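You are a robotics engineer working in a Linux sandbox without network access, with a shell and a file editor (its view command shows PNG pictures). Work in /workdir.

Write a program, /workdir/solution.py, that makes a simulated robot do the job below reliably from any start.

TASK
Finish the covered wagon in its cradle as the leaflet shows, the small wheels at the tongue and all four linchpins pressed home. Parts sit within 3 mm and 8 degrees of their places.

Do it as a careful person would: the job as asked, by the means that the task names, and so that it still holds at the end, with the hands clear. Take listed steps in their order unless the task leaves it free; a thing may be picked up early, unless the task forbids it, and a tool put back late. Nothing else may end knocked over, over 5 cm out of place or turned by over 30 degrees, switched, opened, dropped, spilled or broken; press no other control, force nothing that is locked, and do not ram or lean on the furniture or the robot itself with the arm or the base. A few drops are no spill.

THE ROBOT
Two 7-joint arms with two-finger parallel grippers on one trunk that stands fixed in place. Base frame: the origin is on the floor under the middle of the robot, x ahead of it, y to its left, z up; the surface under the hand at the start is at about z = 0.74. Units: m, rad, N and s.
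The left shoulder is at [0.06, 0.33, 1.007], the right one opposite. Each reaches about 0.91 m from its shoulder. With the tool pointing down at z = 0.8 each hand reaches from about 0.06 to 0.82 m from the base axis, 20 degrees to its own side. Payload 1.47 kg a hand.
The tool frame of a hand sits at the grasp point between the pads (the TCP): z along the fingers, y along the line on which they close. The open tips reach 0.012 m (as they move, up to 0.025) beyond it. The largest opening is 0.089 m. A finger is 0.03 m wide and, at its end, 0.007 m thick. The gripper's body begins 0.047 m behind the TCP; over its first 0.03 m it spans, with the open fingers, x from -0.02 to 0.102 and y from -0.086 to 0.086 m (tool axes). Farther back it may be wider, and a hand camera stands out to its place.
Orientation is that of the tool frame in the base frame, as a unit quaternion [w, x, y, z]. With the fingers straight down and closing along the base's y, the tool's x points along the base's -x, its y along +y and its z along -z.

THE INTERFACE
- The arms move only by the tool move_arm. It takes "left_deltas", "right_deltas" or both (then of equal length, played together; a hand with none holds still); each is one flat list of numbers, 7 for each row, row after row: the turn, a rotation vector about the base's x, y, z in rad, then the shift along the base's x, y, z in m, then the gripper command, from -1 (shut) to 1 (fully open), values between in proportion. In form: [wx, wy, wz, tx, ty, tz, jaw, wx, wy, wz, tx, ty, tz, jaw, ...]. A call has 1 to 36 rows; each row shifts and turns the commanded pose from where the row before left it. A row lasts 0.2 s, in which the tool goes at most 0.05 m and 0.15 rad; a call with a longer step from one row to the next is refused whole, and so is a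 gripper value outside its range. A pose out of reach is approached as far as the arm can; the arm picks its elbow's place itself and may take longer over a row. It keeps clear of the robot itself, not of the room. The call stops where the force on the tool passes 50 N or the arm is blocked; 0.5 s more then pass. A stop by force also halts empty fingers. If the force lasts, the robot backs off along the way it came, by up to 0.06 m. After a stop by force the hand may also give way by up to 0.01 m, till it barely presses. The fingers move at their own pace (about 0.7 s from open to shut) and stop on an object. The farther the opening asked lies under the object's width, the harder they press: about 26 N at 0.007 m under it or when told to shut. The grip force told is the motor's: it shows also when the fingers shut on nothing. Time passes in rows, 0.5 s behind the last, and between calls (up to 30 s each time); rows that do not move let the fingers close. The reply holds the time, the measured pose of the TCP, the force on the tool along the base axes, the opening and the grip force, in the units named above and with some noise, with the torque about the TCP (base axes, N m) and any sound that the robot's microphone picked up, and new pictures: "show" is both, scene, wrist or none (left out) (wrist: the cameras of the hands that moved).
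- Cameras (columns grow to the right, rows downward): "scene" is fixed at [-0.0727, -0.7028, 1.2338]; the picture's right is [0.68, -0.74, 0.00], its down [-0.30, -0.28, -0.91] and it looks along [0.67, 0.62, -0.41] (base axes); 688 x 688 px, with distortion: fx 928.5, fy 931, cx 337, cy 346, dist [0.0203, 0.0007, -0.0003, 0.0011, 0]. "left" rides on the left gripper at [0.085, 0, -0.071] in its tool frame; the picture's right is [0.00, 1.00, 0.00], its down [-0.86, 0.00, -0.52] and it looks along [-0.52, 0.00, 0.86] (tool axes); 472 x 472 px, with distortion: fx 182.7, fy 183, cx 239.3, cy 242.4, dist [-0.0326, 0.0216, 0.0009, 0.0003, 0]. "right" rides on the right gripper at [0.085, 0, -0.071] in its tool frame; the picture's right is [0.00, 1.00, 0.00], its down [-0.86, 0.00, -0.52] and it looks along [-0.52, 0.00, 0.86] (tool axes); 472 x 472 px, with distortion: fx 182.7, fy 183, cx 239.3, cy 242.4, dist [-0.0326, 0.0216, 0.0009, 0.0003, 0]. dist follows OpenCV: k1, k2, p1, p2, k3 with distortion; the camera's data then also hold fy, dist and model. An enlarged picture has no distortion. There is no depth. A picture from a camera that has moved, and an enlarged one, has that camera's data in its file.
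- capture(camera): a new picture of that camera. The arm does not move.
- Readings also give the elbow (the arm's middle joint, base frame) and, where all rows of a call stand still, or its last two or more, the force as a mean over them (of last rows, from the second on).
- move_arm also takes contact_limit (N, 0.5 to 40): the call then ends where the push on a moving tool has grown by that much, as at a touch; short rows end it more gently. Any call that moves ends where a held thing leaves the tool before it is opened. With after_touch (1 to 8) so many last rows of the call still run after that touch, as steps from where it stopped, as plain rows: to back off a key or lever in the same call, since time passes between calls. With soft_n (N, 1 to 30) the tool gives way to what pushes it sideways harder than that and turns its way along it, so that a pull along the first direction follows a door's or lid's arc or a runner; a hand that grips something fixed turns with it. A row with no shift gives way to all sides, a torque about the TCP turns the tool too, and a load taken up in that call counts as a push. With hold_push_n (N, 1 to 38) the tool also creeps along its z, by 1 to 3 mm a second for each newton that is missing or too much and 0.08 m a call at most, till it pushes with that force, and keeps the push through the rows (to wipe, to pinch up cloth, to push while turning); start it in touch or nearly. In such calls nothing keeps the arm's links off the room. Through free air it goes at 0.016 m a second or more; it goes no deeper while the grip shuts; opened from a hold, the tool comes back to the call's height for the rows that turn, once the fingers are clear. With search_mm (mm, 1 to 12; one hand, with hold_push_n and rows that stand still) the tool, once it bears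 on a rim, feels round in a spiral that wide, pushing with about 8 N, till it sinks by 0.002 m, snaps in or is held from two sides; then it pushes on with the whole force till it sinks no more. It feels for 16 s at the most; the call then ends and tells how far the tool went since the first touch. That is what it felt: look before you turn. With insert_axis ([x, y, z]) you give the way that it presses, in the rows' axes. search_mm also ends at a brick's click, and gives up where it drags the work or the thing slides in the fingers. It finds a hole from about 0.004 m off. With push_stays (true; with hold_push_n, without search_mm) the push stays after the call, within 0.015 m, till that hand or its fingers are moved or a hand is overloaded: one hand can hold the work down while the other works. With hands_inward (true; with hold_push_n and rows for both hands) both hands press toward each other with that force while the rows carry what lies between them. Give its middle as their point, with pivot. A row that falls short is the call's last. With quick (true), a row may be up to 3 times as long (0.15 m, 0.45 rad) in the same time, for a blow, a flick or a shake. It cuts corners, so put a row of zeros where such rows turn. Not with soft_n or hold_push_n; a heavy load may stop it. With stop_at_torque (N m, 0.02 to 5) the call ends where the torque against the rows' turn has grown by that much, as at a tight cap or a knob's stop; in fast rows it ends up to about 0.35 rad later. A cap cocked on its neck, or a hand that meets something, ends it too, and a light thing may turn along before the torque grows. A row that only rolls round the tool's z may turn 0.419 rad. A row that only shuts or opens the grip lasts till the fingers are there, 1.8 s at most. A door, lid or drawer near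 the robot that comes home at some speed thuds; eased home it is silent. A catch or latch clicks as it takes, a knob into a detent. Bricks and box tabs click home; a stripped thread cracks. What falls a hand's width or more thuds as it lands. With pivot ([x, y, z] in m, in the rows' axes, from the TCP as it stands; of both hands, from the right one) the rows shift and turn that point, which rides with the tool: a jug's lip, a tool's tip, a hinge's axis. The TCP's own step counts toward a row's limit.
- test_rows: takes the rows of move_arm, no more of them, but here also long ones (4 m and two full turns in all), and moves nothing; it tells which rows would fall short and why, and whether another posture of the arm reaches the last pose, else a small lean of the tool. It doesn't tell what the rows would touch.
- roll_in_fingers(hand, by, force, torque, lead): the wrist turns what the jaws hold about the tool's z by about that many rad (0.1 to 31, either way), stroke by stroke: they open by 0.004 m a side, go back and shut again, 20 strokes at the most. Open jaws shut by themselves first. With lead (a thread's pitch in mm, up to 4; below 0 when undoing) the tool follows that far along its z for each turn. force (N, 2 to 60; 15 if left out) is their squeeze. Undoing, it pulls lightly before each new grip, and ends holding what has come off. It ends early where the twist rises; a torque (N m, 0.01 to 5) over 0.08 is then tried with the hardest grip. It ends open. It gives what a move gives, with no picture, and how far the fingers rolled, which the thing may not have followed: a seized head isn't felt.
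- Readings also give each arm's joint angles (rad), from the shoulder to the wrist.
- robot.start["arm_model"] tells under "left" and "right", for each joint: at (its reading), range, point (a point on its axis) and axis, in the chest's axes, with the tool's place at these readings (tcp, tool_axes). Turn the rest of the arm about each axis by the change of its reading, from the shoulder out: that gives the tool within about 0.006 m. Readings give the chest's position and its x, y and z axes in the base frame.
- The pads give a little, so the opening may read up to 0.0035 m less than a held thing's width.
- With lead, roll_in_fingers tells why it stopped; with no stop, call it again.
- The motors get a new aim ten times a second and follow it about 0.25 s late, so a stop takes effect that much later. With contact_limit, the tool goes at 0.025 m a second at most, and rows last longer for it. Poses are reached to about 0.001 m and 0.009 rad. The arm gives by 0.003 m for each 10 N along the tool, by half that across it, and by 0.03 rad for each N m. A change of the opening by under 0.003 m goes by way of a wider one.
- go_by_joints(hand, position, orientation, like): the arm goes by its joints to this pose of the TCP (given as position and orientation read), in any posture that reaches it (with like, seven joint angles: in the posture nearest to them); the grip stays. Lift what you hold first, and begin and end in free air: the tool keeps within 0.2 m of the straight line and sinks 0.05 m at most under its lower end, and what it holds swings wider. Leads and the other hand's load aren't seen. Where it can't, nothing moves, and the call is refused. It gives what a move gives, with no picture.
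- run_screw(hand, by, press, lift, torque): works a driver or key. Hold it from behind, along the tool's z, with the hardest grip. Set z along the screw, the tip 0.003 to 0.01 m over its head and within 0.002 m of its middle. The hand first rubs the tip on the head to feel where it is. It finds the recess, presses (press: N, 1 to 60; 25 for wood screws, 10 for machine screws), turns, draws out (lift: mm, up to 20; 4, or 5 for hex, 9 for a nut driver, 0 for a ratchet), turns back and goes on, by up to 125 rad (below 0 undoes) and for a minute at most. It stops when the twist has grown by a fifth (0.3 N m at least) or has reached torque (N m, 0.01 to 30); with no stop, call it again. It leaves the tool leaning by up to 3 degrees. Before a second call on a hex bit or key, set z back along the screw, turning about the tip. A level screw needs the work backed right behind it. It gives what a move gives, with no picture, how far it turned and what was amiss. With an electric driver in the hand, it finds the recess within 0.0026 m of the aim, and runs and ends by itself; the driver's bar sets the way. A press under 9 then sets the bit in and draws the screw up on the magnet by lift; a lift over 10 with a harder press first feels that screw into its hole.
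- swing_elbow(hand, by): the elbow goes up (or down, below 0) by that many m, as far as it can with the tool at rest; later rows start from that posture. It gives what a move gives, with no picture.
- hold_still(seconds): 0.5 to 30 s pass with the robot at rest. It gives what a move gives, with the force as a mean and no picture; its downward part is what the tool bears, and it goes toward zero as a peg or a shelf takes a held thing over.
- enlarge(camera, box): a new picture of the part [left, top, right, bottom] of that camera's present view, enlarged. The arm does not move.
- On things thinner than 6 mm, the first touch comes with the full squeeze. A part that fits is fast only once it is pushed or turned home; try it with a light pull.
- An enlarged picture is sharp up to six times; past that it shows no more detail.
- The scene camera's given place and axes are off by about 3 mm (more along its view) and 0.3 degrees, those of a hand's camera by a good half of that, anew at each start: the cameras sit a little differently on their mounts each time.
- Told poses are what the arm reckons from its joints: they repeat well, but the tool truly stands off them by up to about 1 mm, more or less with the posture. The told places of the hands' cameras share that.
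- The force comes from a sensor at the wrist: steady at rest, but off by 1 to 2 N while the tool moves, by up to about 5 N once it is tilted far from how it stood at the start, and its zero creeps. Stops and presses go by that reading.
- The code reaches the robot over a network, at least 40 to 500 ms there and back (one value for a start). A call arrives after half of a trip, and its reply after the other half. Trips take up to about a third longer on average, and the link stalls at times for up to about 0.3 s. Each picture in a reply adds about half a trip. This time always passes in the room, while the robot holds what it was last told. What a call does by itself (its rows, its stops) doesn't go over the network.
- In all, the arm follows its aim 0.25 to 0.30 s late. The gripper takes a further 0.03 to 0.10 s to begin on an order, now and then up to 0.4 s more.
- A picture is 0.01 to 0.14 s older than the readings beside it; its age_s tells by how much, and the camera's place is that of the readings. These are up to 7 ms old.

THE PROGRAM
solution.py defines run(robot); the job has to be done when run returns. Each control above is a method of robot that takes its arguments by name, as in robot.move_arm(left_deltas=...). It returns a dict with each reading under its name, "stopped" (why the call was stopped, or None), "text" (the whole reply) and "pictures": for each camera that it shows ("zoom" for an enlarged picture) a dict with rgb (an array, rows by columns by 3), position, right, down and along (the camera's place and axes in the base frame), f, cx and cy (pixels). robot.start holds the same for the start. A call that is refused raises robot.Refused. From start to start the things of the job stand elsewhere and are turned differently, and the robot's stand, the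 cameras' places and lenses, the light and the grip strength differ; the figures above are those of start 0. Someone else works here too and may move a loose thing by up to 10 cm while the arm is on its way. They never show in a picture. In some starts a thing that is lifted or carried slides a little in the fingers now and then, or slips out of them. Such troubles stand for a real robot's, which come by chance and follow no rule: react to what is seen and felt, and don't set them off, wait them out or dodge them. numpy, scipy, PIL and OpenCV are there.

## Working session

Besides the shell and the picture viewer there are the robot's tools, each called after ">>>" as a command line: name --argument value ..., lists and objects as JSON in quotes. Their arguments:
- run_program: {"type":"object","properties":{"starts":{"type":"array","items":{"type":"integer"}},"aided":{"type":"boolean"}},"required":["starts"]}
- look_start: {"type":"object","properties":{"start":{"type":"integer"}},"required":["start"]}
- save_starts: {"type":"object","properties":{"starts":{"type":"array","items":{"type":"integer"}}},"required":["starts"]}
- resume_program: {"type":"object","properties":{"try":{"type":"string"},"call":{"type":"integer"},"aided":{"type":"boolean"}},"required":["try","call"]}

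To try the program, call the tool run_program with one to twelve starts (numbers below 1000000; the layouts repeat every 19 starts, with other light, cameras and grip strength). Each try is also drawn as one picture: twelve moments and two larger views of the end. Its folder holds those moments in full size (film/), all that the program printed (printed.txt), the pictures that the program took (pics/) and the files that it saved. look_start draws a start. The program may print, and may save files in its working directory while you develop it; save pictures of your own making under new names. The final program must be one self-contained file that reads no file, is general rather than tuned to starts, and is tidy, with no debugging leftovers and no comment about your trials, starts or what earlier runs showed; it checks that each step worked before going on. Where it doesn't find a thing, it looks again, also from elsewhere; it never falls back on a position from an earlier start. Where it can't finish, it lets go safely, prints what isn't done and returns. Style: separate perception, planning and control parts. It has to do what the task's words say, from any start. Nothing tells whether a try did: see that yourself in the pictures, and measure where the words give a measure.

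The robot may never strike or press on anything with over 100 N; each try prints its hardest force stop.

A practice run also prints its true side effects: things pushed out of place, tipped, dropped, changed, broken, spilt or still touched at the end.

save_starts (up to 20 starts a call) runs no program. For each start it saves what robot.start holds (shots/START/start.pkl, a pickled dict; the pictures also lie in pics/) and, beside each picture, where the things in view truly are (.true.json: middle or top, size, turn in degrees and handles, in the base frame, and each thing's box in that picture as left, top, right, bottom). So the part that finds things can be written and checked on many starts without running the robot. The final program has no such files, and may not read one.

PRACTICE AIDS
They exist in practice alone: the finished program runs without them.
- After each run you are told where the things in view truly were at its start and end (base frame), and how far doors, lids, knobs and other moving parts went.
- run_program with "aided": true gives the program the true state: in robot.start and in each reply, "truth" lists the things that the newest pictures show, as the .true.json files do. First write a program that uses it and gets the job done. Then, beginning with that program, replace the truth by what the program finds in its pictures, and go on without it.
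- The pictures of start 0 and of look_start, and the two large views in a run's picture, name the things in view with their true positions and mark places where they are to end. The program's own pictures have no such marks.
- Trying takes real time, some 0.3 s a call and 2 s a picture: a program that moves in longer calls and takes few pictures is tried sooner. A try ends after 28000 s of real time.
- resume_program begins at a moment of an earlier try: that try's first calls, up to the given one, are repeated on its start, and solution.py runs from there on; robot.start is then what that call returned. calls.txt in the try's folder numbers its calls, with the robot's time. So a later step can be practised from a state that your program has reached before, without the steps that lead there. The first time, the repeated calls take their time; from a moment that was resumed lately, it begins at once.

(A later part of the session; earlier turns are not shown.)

```bash
cd /workdir; ls; ls runs; wc -l src/*.py; cat runs/010_start5/log.txt | head -150
```

```text
__pycache__
dev
dump.py
pics
runs
shots
solution.py
src
start0
002_start0
003_start0
004_start0
005_start0
005_start12
005_start3
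005_start4
006_start0
007_start0
008_start1
008_start6
008_start8
009_start0
009_start10
009_start11
009_start12
009_start13
009_start16
009_start17
009_start3
009_start4
009_start5
009_start7
009_start9
010_start5
  189 src/a_geometry.py
  273 src/b_kit.py
  452 src/c_perception.py
  472 src/d_planning.py
  529 src/e_control.py
 1915 total
calib 0 s0.81 [-1.3 -0.2 -1.4][-0.0 -0.0  0.0]
calib 2 s0.79 [3.9 0.4 2.2][ 0.0  0.1 -0.0]
cradle [449.7 -86.1 740.0]
PARTS 4 17 li[ -42 -226   23]t0 se[-178   34   18]t0 ho[  72 -389   36]t7 li[  73 -264   23]t0 ba[ -92 -230   23]t0 ba[145 379  14]t0 li[-31 312  23]t0 la[ 23 175  36]t90 la[  32 -217   34]t90 sm[ -56 -194   30]t90 sm[-68 176  31]t90 li[-124  305   14]t0
left front wheel [call 40, 73s] left c0.1 short14 lean0 cant-0 cam90 held [-4.0  0.0 16.8] at [-67.6 175.7  30.9]
  again [18, 19] m0.53 [ 0.9 -0.2  2.3][ 0.0 -0.0 -0.0] low10.6 tw0
  held 20 s0.39 L383 [ 0.9  0.4 -0.1][ 0.0 -0.2  0.8]
  body [21] s0.61 L210 [0.2 1.1 0.4][ 0.0 -0.2  0.0]
  held 22 s0.41 L379 [ 0.4  0.5 -0.6][ 0.1  0.9 -1.1]
  body [21, 23] s0.56 L207 [0.2 1.0 0.4][ 0.1 -0.1 -0.0]
 20.3:0.3/0.2 18.8:0.1/0.2 18.1:0.5/0.3 16.8:1.0/1.1 16.8:1.2/1.2 14.8:-0.1/0.9 12.6:-0.2/1.0 11.0:-0.1/0.8 9.0:-0.0/0.3 6.8:0.2/0.1 5.2:-0.1/0.3 3.0:0.1/0.4 1.1:-0.0/0.5 0.1:-0.0/0.2 True lean-1 cant-0 cam-90 off [-0.3 -0.1  1.2]
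  body [24] s0.60 L450 [1.5 0.4 0.6][ 0.2 -0.5 -0.3]
  mounted [24] s0.41 L276 [ -0.4 -13.9   0.3][-0.6  0.4 -0.2]
 15.3:-0.1/0.1 12.5:0.0/0.1 9.4:0.0/0.2 6.6:-0.2/0.2 2.8:-0.1/0.2 2.0:0.0/0.2 0.8:-0.1/0.2 0.8:-0.0/0.3 -0.7:-0.1/0.3 -1.7:-0.1/0.4 -2.0:2.3/0.7 -2.1:3.6/0.8  body [25] s0.63 L496 [1.3 0.1 0.5][ 0.1 -0.4 -0.4]
  mounted [25] s0.38 L128 [-0.5  0.3 -0.0][1.6 0.1 0.1]
left rear wheel [call 111, 203s] left c0.3 short14 lean0 cant0 cam89 held [ 4.0  0.0 15.3] at [ 20.9 175.0  35.9]
  again [26, 27] m0.62 [0.1 0.4 2.0][   0.0    0.0 -179.6] low10.4 tw0
  held 28 s0.38 L445 [ 0.2  0.5 -0.1][ 0.1 -0.5 -0.3]
  body [29] s0.57 L497 [1.4 0.3 0.5][ 0.3  0.3 -0.5]
  held 30 s0.27 L446 [ 0.2 -0.1  0.1][0.1 0.7 0.1]
  body [29, 31] s0.55 L884 [1.3 0.3 0.6][ 0.3  0.2 -0.5]
 20.2:-0.3/0.2 18.7:-0.1/0.1 18.7:-0.1/0.1 17.3:-0.1/0.1 16.4:-0.2/0.1 15.1:-0.0/0.7 13.4:-0.5/0.8 11.5:-0.4/1.2 9.8:0.1/1.2 7.5:-0.4/1.3 5.5:-0.4/1.2 4.1:0.1/1.4 1.7:-0.6/1.0 -0.5:-0.3/0.6 True lean0 cant-0 cam89 off [-0.0  0.5  0.5]
  body [32] s0.63 L563 [0.5 1.9 0.4][0.0 0.1 0.3]
  mounted [32] s0.52 L297 [ -0.1 -14.9   0.2][-0.1  0.0 -0.6]
 16.0:-0.4/0.3 13.0:0.1/0.6 10.1:-0.1/0.3 7.5:-0.1/0.3 3.6:-0.3/0.5 3.6:-0.4/0.4 2.0:-0.1/0.3 1.2:-0.1/0.4 -0.3:-0.1/0.0 -0.8:1.0/0.5 -1.0:2.6/0.3 -1.4:3.5/0.4  body [33] s0.58 L693 [1.0 1.8 0.2][-0.1 -0.0  1.1]
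  mounted [33] s0.47 L244 [ 0.0 -0.2 -0.0][-0.4 -0.1 -0.1]
left front linchpin [call 178, 318s] right c3.0 short0 lean0 cant-0 cam15 held [-12.0   0.0  28.1] at [  71.9 -265.6   22.5]
  again [34, 35] m0.86 [0.5 1.4 0.6][ 0.0  0.0 -0.4] low9.6 tw0
  held 36 s0.05 L66 [ 0.1 -0.0  0.0][ 0.0 -0.1 -0.0]
!! left front linchpin: the linchpin does not sit in the fingers as it should
  STOP 195 move_arm stopped in row 18 (right hand): the force on the tool changed by as much as was asked; the commanded pose now lies on the row's line, as far along as the tool got
PARTS 37 52 ho[  71 -392   36]t7 li[-33 306  23]t0 se[-178   32   18]t0 li[ -44 -229   23]t0 li[-126  303   14]t0 li[  74 -264   23]t0 ba[ -93 -231   23]t0 ba[144 378  14]t0 la[  31 -219   36]t90 sm[ -57 -196   31]t90
left front linchpin [call 231, 418s] left c3.0 short0 lean7 cant0 cam91 held [-13.0   0.0  28.1] at [-33.3 306.3  22.5]
  again [53, 54] m0.57 [0.3 1.2 0.5][0.0 0.0 0.4] low9.5 tw0
  held 55 s0.33 L55 [-2.1  0.3  3.0][3.1 5.2 0.1]
  body [56] s0.48 L194 [-0.5  1.5  0.4][ 0.1 -0.2  1.2]
  held 57 s0.46 L56 [ 1.2  0.2 -0.9][-1.7  2.3 -0.2]
  body [56, 58] s0.49 L315 [-0.4  1.5 -0.1][-0.3  0.3  1.3]
 16.1:-0.3/0.2 15.1:0.1/0.0 14.2:0.0/0.0 13.2:-0.2/0.2 12.0:-0.0/0.1 11.1:0.0/0.2 10.1:-0.1/0.1 8.7:0.8/0.4 7.2:1.9/0.4 4.3:1.3/0.7 4.0:3.2/1.3 3.9:5.3/1.1 2.8:6.8/1.4 2.1:7.8/0.4 0.7:9.0/0.9 -1.0:9.2/1.1 -2.4:9.9/1.3 -4.4:9.3/1.0 True lean2 cant2 cam-74 off [ 0.8 -0.9 -4.4]
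  body [59] s0.46 L187 [-0.4  2.0 -0.0][1.9 1.0 0.8]
  mounted [59] s0.78 L49 [-0.1 -0.4  5.6][ 0.3 -0.5 -0.1]
  body [60] s0.38 L577 [1.2 1.7 1.1][2.5 0.4 0.3]
  mounted [60] s0.71 L48 [ 0.1 -0.4  5.8][ 0.5 -0.1 -0.0]
 6.5:-0.1/0.3 5.5:2.7/0.4 5.0:3.7/0.6 4.9:4.0/0.9 4.5:5.0/1.1 4.1:6.1/1.4 3.7:6.7/1.5 1.9:5.7/1.3 0.6:5.7/1.3SNAP  body [61] s0.38 L634 [1.4 1.3 0.4][-0.1 -0.3 -0.0]
  mounted [61] s0.61 L48 [-0.0  0.0  1.1][-0.4 -0.4 -0.0]
left rear linchpin [call 300, 542s] right c3.8 short0 lean-7 cant0 cam-59 held [-11.0   0.0  28.1] at [  73.1 -263.2   22.5]
  again [62, 63] m0.81 [0.7 0.4 0.5][ 0.0 -0.0 -0.5] low9.5 tw0
  held 64 s0.15 L70 [0.2 0.2 0.0][ 0.8 -0.2 -0.2]
!! left rear linchpin: the linchpin does not sit in the fingers as it should
!! left rear linchpin: no free way for the left arm
!! left rear linchpin: no free way for the left arm
!! left rear linchpin: no free way for the left arm
!! left rear linchpin: no free way for the left arm
!! left rear linchpin: no free way for the left arm
!! left rear linchpin: no free way for the left arm
!! left rear linchpin: no free way for the left arm
!! left rear linchpin: no free way for the left arm
!! left rear linchpin: no free way for the left arm
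!! left rear linchpin: no free way for the left arm
!! left rear linchpin: no free way for the left arm
!! not done: left rear linchpin
END 342 615
```

```bash
cd /workdir; cat src/e_control.py
```

```text
# ======================================================================================
# Control
# ======================================================================================

ATTEMPTS = 12              # steps and retries for one place
SQUEEZE = 0.008            # the fingers are told to shut by this much more than the part's width
PUSHED = {SMALL_WHEEL: 3, LARGE_WHEEL: 3, PIN: 13}      # parts that are pushed home, and how hard (N)


class Trouble(Exception):
    """A step did not go as planned; it may be tried again."""


class Lost(Trouble):
    """A part is not where it was thought to be."""


class Hand:
    """One arm with its gripper and camera."""

    def __init__(self, robot, name):
        self.robot, self.name = robot, name
        self.side = 1 if name == "left" else -1
        self.arm = Arm(robot.start, name)
        self.lens = {key: robot.start["pictures"][name][key] for key in ("f", "cx", "cy")}
        self.pixels = len(robot.start["pictures"][name]["rgb"])
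        self.correction, self.trust, self.white = np.eye(4), 0, np.ones(3)
        self.part = self.grasp = None
        self._read(robot.start)
        self.aim, self.opening = self.pose, min(self.width, WIDEST)
        self.mount = inverse(self.pose) @ camera_pose(robot.start["pictures"][name])
        self.park = self.posture(looking((0.28, 0.33 * self.side, 1.32), np.pi))

    def posture(self, pose):
        return self.arm.solve(pose[None], self.arm.seeds(pose[None], 0))[0][0]

    def _read(self, reply):
        w, x, y, z = reply[f"{self.name}_orientation"]
        self.pose = frame(Rotation.from_quat([x, y, z, w]).as_matrix(), reply[f"{self.name}_position"])
        self.joints = np.array(reply[f"{self.name}_joint angles"])
        self.force = np.array(reply[f"{self.name}_force"])
        self.width = reply[f"{self.name}_grip_width"]
        self.stopped, self.snapped = reply["stopped"], "snap" in reply["text"]

    def _check(self):
        """Raises if the last motion was cut short or has cost the hand its part."""
        if self.stopped:
            self.aim = self.pose
        if self.grasp and self.width < self.grasp.widths[0] - 0.003:
            name, self.part, self.grasp = self.part.kind.name, None, None
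            raise Trouble(f"the {name} slipped out of the fingers")
        if self.stopped:
            raise Trouble(f"the {self.name} arm was stopped: {self.stopped}")

    def follow(self, *poses, step=0.04, rest=1, **options):
        """Goes through the poses in straight lines, then rests for some rows."""
        jaw = 2 * self.opening / WIDEST - 1
        rows = []
        for pose in poses:
            turning, shifting = rotation_between(self.aim, pose), (pose - self.aim)[:3, 3]
            count = int(max(np.linalg.norm(shifting) / step, np.linalg.norm(turning) / 0.12) + 0.999)
            rows += [[*(turning / max(count, 1)), *(shifting / max(count, 1)), jaw]] * count
            self.aim = pose
        rows += [[0] * 6 + [jaw]] * rest
        for first in range(0, len(rows), 36):
            flat = [float(value) for row in rows[first:first + 36] for value in row]
            self._read(self.robot.move_arm(**{f"{self.name}_deltas": flat}, **options))
            self._check()
        if self.miss(self.aim) > 0.006:
            self.aim = self.pose

    def miss(self, pose):
        return distance(pose[:3, 3], self.pose[:3, 3])

    def settle(self, pose):
        """Corrects the hand, in free air, until it stands as near to the pose as the arm can."""
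        for _ in range(3):
            if self.miss(pose) > 0.0006 or np.linalg.norm(rotation_between(pose, self.pose)) > 0.012:
                self.aim = self.pose
                self.follow(pose)
        if self.miss(pose) > 0.0015:
            raise Trouble(f"the {self.name} arm falls short of its goal")

    def open_to(self, opening):
        opening = float(np.clip(opening, 0, WIDEST))
        if opening != self.opening:
            self.opening = opening
            self.follow()

    def swing_to(self, joints):
        """Goes to a posture by the joints."""
        pose = self.arm.chain(joints[None])[0][0]
        x, y, z, w = Rotation.from_matrix(pose[:3, :3]).as_quat().tolist()
        self._read(self.robot.go_by_joints(hand=self.name, position=pose[:3, 3].tolist(),
                                           orientation=[w, x, y, z], like=joints.tolist()))
        self.aim = pose if self.miss(pose) < 0.0015 else self.pose
        self._check()

    def outline(self):
        return outline(self.width, self.grasp)

    def enlarge(self, centre, half):
        """A view of the square of the camera's picture round this pixel."""
        half = int(np.clip(half, self.pixels / 12, self.pixels / 2))
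        u, v = np.clip(centre, half, self.pixels - half).astype(int).tolist()
        reply = self.robot.enlarge(camera=self.name, box=[u - half, v - half, u + half, v + half])
        return View(reply["pictures"]["zoom"], self.correction, self.pose, self.width, self.white)

    def photograph(self, points, border):
        """A view that takes in the points and a border round them."""
        seen = apply(inverse(self.pose @ self.mount), np.atleast_2d(points))
        depth = np.maximum(seen[:, 2:], 0.03)
        pixels = seen[:, :2] / depth * self.lens["f"] + (self.lens["cx"], self.lens["cy"])
        half = np.ptp(pixels, axis=0).max() / 2 + border / depth.mean() * self.lens["f"]
        return self.enlarge((pixels.min(0) + pixels.max(0)) / 2, half)

    def calibrate(self):
        """Finds how the camera sits from the open fingers, unless that is well known already."""
        if self.trust < 0.75:
            self.open_to(WIDEST)
            tips = box((-16, 16), (-51, 51), fingertip(WIDEST) / MM + np.array([-20, 0]))
            correction, found = camera_correction(self.photograph(apply(self.pose, tips), 0.004))
            if found.support > max(self.trust, 0.4):
                self.correction, self.trust = self.correction @ correction, found.support


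class Pilot:
    """Takes the hands about the bench. One hand works at a time while the other waits high above."""

    def __init__(self, hands, bench):
        self.hands, self.bench, self.active = hands, bench, None

    def relief(self, *without, loose=True):
        return Relief(self.bench.cradle, self.bench.things(without, loose))

    def space(self, hand, relief):
        other = next(other for other in self.hands if other is not hand)
        return Space(hand.arm, relief, other.arm.links(other.park[None])[0])

    def planner(self, *without):
        relief = self.relief(*without)
        hands = sorted(self.hands, key=lambda hand: hand is not self.active)
        return Planner(self.bench, relief, {hand: self.space(hand, relief) for hand in hands})

    def lift(self, hand):
        """Draws the hand back from what it encloses and up to where it can travel."""
        relief, points = self.relief(), hand.outline()
        if relief.raised(hand.aim, points)[2, 3] > hand.aim[2, 3] + 0.001:
            back = withdrawn(hand.aim, 0.02)
            hand.follow(back, step=0.008, rest=0)
            hand.follow(relief.raised(back, points))

    def _swing(self, hand, joints, relief):
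        route = self.space(hand, relief).route(hand.joints, joints, hand.outline())
        if route is None:
            raise Trouble(f"no free way for the {hand.name} arm")
        for posture in route:
            hand.swing_to(posture)

    def park(self):
        if self.active:
            self.lift(self.active)
            self._swing(self.active, self.active.park, self.relief())
            self.active = None

    def glide(self, hand, pose):
        """Takes the hand a short way, over whatever lies between."""
        hand.follow(*self.relief().over(hand.aim, pose, hand.outline()))

    def hover(self, hand, pose, rise):
        """Takes the hand at least so high above a pose, in a posture from which it can sink to it."""
        if hand is not self.active:
            self.park()
            self.active = hand
        relief = self.relief()
        above = relief.raised(shift(rise * EZ) @ pose, hand.outline())
        space = self.space(hand, relief)
        if not space.can_glide(hand.joints, hand.pose, above, pose):
            joints, cost = space.postures(pose[None], min(above[2, 3] - pose[2, 3], Planner.RISE))
            if not np.isfinite(cost[0]):
                raise Trouble(f"the {hand.name} arm cannot reach its goal")
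            higher, reached = hand.arm.solve(above[None], joints)
            self.lift(hand)
            self._swing(hand, (higher if reached[0] else joints)[0], relief)
        self.glide(hand, above)


class Surveyor:
    """Takes the pictures from which the bench is known."""

    STATIONS = ((-0.1, 0.25, 0), (0.04, 0.25, 0), (-0.03, 0.14, 90), (-0.03, 0.35, -90))     # x, y, heading
    SHIFTS = ((0, 0, 0), (0.03, -0.08, 25), (-0.03, 0.07, -25))

    def __init__(self, pilot):
        self.pilot, self.bench, self.rounds = pilot, pilot.bench, 0

    @staticmethod
    def discover(hands):
        """The bench with the wagon and the leaflet, from high above."""
        for x, y, lean in ((0.45, 0.2, 10), (0.38, 0.22, 25), (0.5, 0.25, 0)):
            views = []
            for hand in hands:
                hand.swing_to(hand.posture(looking((x, y * hand.side, 1.08), 15 * DEG * hand.side, lean * DEG)))
                hand.follow()
            for hand in hands:
                hand.calibrate()
                views.append(hand.enlarge((hand.pixels / 2,) * 2, hand.pixels / 2))
                views[-1].white = hand.white = white_of(views[-1])
            wagon = find_wagon(views)
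            if wagon.support > 0.25:
                break
        for hand in hands:
            hand.swing_to(hand.park)
        if wagon.support <= 0.25:
            raise Trouble("the wagon was not found")
        bench = Bench(wagon.pose)
        bench.wagon = bench.cradle
        bench.furniture = [(LEAFLET, on_table(find_leaflet(bench.cradle, views).pose))]
        return bench

    def _tour(self, offset):
        """Views of the whole bench from some stations over each half of it."""
        views = []
        for hand in sorted(self.pilot.hands, key=lambda hand: hand is not self.pilot.active):
            for x, y, heading in np.add(self.STATIONS, offset):
                spot = apply(self.bench.cradle, (x, y * hand.side, 0.24))
                poses = np.array([looking(spot - 0.25 * lean * EX, heading * DEG * hand.side) for lean in (0, 0.15, 0.3)])
                costs = self.pilot.space(hand, self.pilot.relief()).postures(poses)[1]
                if np.isfinite(costs).any():
                    self.pilot.hover(hand, poses[np.isfinite(costs).argmax()], 0)
                    hand.open_to(WIDEST)
                    hand.calibrate()
                    views += [hand.enlarge(np.multiply((u, 0.32), hand.pixels), 0.265 * hand.pixels) for u in (0.3, 0.715)]
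        return views

    def survey(self):
        """Finds the loose parts anew; while some are missing it looks again from elsewhere."""
        bench, views = self.bench, []
        for _ in self.SHIFTS:
            views += self._tour(self.SHIFTS[self.rounds % len(self.SHIFTS)])
            self.rounds += 1
            for side, board in BOARDS.items():
                if all(shape is not board for shape, _ in bench.furniture):
                    found = find_board(side, bench.cradle, views)
                    bench.furniture += [(board, on_table(found.pose))] if found.support > 0.3 else []
            bench.loose = find_parts(bench, self.pilot.relief(loose=False), views)
            if len(bench.loose) + len(bench.mounted) == len(PLACES):
                break

    def look_at_part(self, hand, part, pick):
        """Finds a loose part exactly, from over the spot where the hand will take it and from beside that."""
        self.pilot.hover(hand, withdrawn(pick, 0.02), 0.03)
        hand.open_to(WIDEST)
        border, above = 1.7 * part.kind.shape.radius + 0.008, hand.aim
        views = [hand.photograph(part.centre, border)]
        aside = 0.06 * above[:3, 1] * np.sign(above[:3, 1] @ (np.array([0.4, 0, 0]) - above[:3, 3]) or 1)
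        self.pilot.glide(hand, self.pilot.relief().raised(shift(aside + 0.02 * EZ) @ above, hand.outline()))
        views.append(hand.photograph(part.centre, border))
        pose = find_again(part, self.bench, self.pilot.relief(loose=False), views)
        if pose is None:
            raise Lost(f"the {part.kind.name} is not where it was seen")
        part.pose = pose

    def look_at_wagon(self, hand, place, earlier=()):
        """Finds the wagon's body exactly, round a place. Gives the views."""
        span = np.array([place.kind.centre(place.before(length)) for length in (0, place.stroke)])
        span = np.vstack([span, span[0] * (0.6, 0.3, 1)])
        views = [*earlier, hand.photograph(apply(self.bench.wagon, span), place.kind.shape.radius + 0.02)]
        load = [(hand.part.kind.shape, view.gripper[1] @ hand.grasp.held[0]) for view in views if hand.grasp]
        found = find_body(self.bench, views, load)
        if found.support < 0.25:
            raise Trouble("the wagon does not show clearly")
        self.bench.wagon = found.pose
        return views

    def look_in_hand(self, hand):
        """Finds how the part truly sits in the fingers."""
        kind, held = hand.part.kind, hand.grasp.held[0]
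        found = find_held(kind, held, hand.photograph(apply(hand.pose @ held, kind.shape.corners), 0.006))
        if found.support < 0.25:
            raise Trouble(f"the {kind.name} does not sit in the fingers as it should")
        hand.grasp = Grasps.single(kind, inverse(hand.pose) @ found.pose, hand.grasp.widths[0])

    def look_at_place(self, hand, place):
        """Finds how far a part on the wagon is from home."""
        views = self.look_at_wagon(hand, place)
        found = find_mounted(self.bench, place, place.remaining(self.bench.mounted[place]), views)
        if found.support < 0.25:
            del self.bench.mounted[place]
            raise Lost(f"the {place.name} is not in its place")
        self.bench.mounted[place] = inverse(self.bench.wagon) @ found.pose


class Assembler:
    """Brings the parts to the wagon one by one."""

    def __init__(self, pilot, surveyor):
        self.pilot, self.surveyor, self.bench = pilot, surveyor, pilot.bench
        self.pressed = set()

    def is_home(self, place):
        if place not in self.bench.mounted:
            return False
        remaining = place.remaining(self.bench.mounted[place])
        if place.kind in PUSHED:
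            return place in self.pressed and remaining < 0.0015
        return remaining < 0.002

    def mount(self, place):
        """Works on one place until its part is home. Tells whether it is."""
        stale = False
        for _ in range(ATTEMPTS):
            try:
                self.free_hand()
                if self.is_home(place):
                    return True
                if stale:
                    self.surveyor.survey()
                    stale = False
                if place in self.bench.mounted and place.kind in PUSHED:
                    self.push_home(place)
                else:
                    self.bring(place)
            except Trouble as trouble:
                print(f"{place.name}: {trouble}")
                stale = True
        return self.is_home(place)

    def choose(self, place):
        parts = [part for part in self.bench.loose if part.kind is place.kind]
        planners = {part: self.pilot.planner(part) for part in parts}
        move = (cheapest(planner.direct(part, place) for part, planner in planners.items())
                or cheapest(planner.detour(part, place) for part, planner in planners.items()))
        if not move:
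            raise Trouble(f"no {place.kind.name} was found that can be brought")
        return move

    def bring(self, place):
        """Takes a part to the place, or a step nearer to it."""
        if place in self.bench.mounted:
            self.bench.loose.append(Part(place.kind, self.bench.wagon @ self.bench.mounted.pop(place)))
        move = self.choose(place)
        self.surveyor.look_at_part(move.hand, move.part, move.pick)
        move.pick = self.pilot.planner(move.part).nearest(move.grasp, move.part.pose, move.pick, PICK_GAP)
        if move.pick is None:
            return
        self.pick(move)
        if move.perch is None:
            self.put_on(move.hand, place, move.short)
        else:
            self.perch(move.hand, move.perch)

    def pick(self, move):
        hand, width, before = move.hand, move.grasp.widths[0], withdrawn(move.pick, 0.02)
        self.pilot.hover(hand, before, 0.01)
        hand.open_to(width + 2 * PICK_GAP)
        hand.follow(before, move.pick, step=0.005, contact_limit=6)
        hand.settle(move.pick)
        hand.open_to(width - SQUEEZE)
        if abs(hand.width - width + 0.0005) > 0.002:
            raise Lost(f"the fingers did not close on the {move.part.kind.name}")
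        error = (inverse(hand.pose) @ move.pick)[:3, 3] * (1, 0, 1)
        hand.part, hand.grasp = move.part, Grasps.single(move.part.kind, shift(error) @ move.grasp.held[0], width)
        self.bench.loose.remove(move.part)
        self.pilot.lift(hand)

    def release(self, hand):
        """Opens the fingers a little and draws them away."""
        width, hand.part, hand.grasp = hand.width, None, None
        hand.open_to(width + 2 * RELEASE_GAP + 0.0005)
        self.pilot.lift(hand)

    def lower(self, hand, tool):
        """Sets the held part down on the bench from this tool pose."""
        part, before = hand.part, withdrawn(tool, 0.02)
        self.pilot.hover(hand, before, 0.01)
        try:
            hand.follow(before, tool, step=0.003, contact_limit=4)
        except Trouble:
            if not hand.grasp or hand.miss(tool) > 0.006:
                raise
        pose = part.kind.levelled(hand.pose @ hand.grasp.held[0], 15 * DEG)
        drop = self.pilot.relief().clearance(apply(pose, part.kind.points), 0)
        self.bench.loose.append(Part(part.kind, shift(-max(drop, 0) * EZ) @ pose))
        self.release(hand)

    def perch(self, hand, pose):
        self.surveyor.look_in_hand(hand)
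        costs, tools = self.pilot.planner().options(hand.grasp, pose, RELEASE_GAP)[hand]
        if np.isfinite(costs[0]):
            self.lower(hand, tools[0])

    def free_hand(self):
        """After trouble: sets down what the hand still holds, or opens it, and lifts it clear."""
        hand = self.pilot.active
        if hand and hand.grasp:
            self.pilot.lift(hand)
            tool = self.pilot.planner().set_down(hand, hand.grasp, hand.part)
            if tool is None:
                raise Trouble(f"no room to set the {hand.part.kind.name} down")
            self.lower(hand, tool)
        elif hand:
            if hand.width > hand.opening + 0.002:
                hand.open_to(hand.width + 2 * RELEASE_GAP)
            self.pilot.lift(hand)

    def goal(self, hand, place, short, tool):
        """The tool pose, near a given one, that holds the part so far from home."""
        goal = self.pilot.planner().nearest(hand.grasp, self.bench.wagon @ place.before(short), tool, RELEASE_GAP)
        if goal is None:
            raise Trouble(f"the {place.kind.name} sits badly in the fingers")
        return goal

    def put_on(self, hand, place, short):
        """Carries the held part to the wagon, measures both, and puts it on."""
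        costs, goals = self.pilot.planner().onto(hand.grasp, place, short)[hand]
        if not np.isfinite(costs[0]):
            raise Trouble(f"the {place.kind.name} cannot go on as it is held")
        length = place.stroke - short + LEAD
        way = self.bench.wagon[:3, :3] @ place.way
        self.pilot.hover(hand, shift(-length * way) @ goals[0], 0.035)
        self.surveyor.look_in_hand(hand)
        views = self.surveyor.look_at_wagon(hand, place)
        goal = self.goal(hand, place, short, goals[0])
        near = shift(-(length + 0.003) * way) @ goal
        hand.follow(shift((hand.aim - near)[2, 3] * EZ) @ near, rest=0)
        hand.follow(near, step=0.005, contact_limit=6)
        self.surveyor.look_in_hand(hand)
        self.surveyor.look_at_wagon(hand, place, views)
        self.insert(hand, place, self.goal(hand, place, short, goal), short)
        self.bench.mounted[place] = place.before(short)
        self.release(hand)
        if not short:
            self.surveyor.look_at_place(hand, place)

    def insert(self, hand, place, goal, short):
        """Feeds the part on; where it meets the rim, draws it back and tries a little aside."""
        way = self.bench.wagon[:3, :3] @ place.way
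        sight = hand.pose[:3, :3] @ (hand.grasp.held[0][:3, 3] - EYE)
        across = unit(np.cross(way, sight))
        back = -way * (place.stroke - short + LEAD)
        for a, b in ((0, 0), (1, 0), (-1, 0), (0, 1), (0, -1), (2, 0), (-2, 0), (1, 1), (-1, -1), (1, -1), (-1, 1)):
            aim = shift(0.0011 * (a * np.cross(across, way) + b * across)) @ goal
            hand.follow(shift(back) @ aim, rest=3)
            hand.settle(shift(back) @ aim)
            if self.feed(hand, place, aim, way, short):
                return
            hand.follow(shift(back) @ aim, step=0.005)
        raise Trouble(f"the {place.kind.name} does not go on")

    def feed(self, hand, place, goal, way, short):
        """Advances step by step and gives way to side forces. Tells whether the part got to the goal."""
        snaps = place.kind is PIN and not short
        hand.follow(rest=3)
        zero, start = hand.force, hand.aim
        push, side = 0.0, np.zeros(3)
        for _ in range(40):
            left = (goal - hand.pose)[:3, 3] @ way
            depth = place.stroke - short - left
            if left < (-0.004 if snaps else 0.0002):
                return True
            if push > resistance(place.kind, depth):
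                return left < 0.002 or (place.kind is PIN and depth > 0.006)
            step = min(0.001 if depth < 0.003 else 0.002, 0.002 if snaps else left + 0.0003)
            astray = (hand.aim - start)[:3, 3] + side * 0.00015 * (np.linalg.norm(side) > 0.6)
            along = astray @ way
            astray -= along * way
            astray *= min(1, 0.002 / max(np.linalg.norm(astray), 1e-9))
            hand.follow(shift(astray + (along + step) * way) @ start, rest=3)
            push = (zero - hand.force) @ way
            side = hand.force - zero + push * way
            if hand.snapped and place.kind is PIN:
                self.pressed.add(place)
                return True
        return False

    def push_home(self, place):
        """Pushes a wheel or a pin the rest of the way with the fingers."""
        short = max(0, place.remaining(self.bench.mounted[place]))
        move = self.pilot.planner(place).push(place, short)
        if not move:
            raise Trouble(f"the {place.name} cannot be reached")
        hand, way = move.hand, self.bench.wagon[:3, :3] @ place.way
        self.pilot.hover(hand, shift(-(short + LEAD) * way) @ move.pick, 0.045)
        hand.open_to(WIDEST)
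        wagon = self.bench.wagon
        self.surveyor.look_at_place(hand, place)
        goal = self.bench.wagon @ inverse(wagon) @ move.pick
        start = shift(-(max(0, place.remaining(self.bench.mounted[place])) + LEAD + 0.001) * way) @ goal
        hand.open_to(move.grasp.widths[0])
        hand.follow(shift((hand.aim - start)[2, 3] * EZ) @ start, rest=0)
        hand.follow(start, step=0.005, contact_limit=6)
        hand.settle(start)
        hand.follow(rest=3)
        zero = hand.force
        for _ in range(30):
            left = (goal - hand.pose)[:3, 3] @ way
            hand.follow(shift((0.003 if left > 0.006 else 0.001) * way) @ hand.aim, rest=3)
            if (zero - hand.force) @ way > PUSHED[place.kind] or hand.snapped or left < -0.005:
                self.pressed.add(place)
                break
        self.bench.mounted[place] = place.pose
        hand.follow(shift(-0.006 * way) @ hand.aim, step=0.005, rest=0)
        hand.follow(self.pilot.relief().raised(shift(0.04 * EZ) @ hand.aim, hand.outline()))
        hand.open_to(WIDEST)
        self.surveyor.look_at_place(hand, place)


def resistance(kind, depth):
    """The most force (N) that a part needs at this depth if it is going on properly."""
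    if kind is PIN:
        return 5 if depth < 0.006 else PUSHED[PIN]
    return 2.5


def run(robot):
    hands = [Hand(robot, "right"), Hand(robot, "left")]
    pilot = Pilot(hands, Surveyor.discover(hands))
    surveyor = Surveyor(pilot)
    surveyor.survey()
    assembler = Assembler(pilot, surveyor)
    for place in PLACES:
        if not assembler.mount(place):
            print("not done:", place.name)
            break
    assembler.free_hand()
    pilot.park()
```

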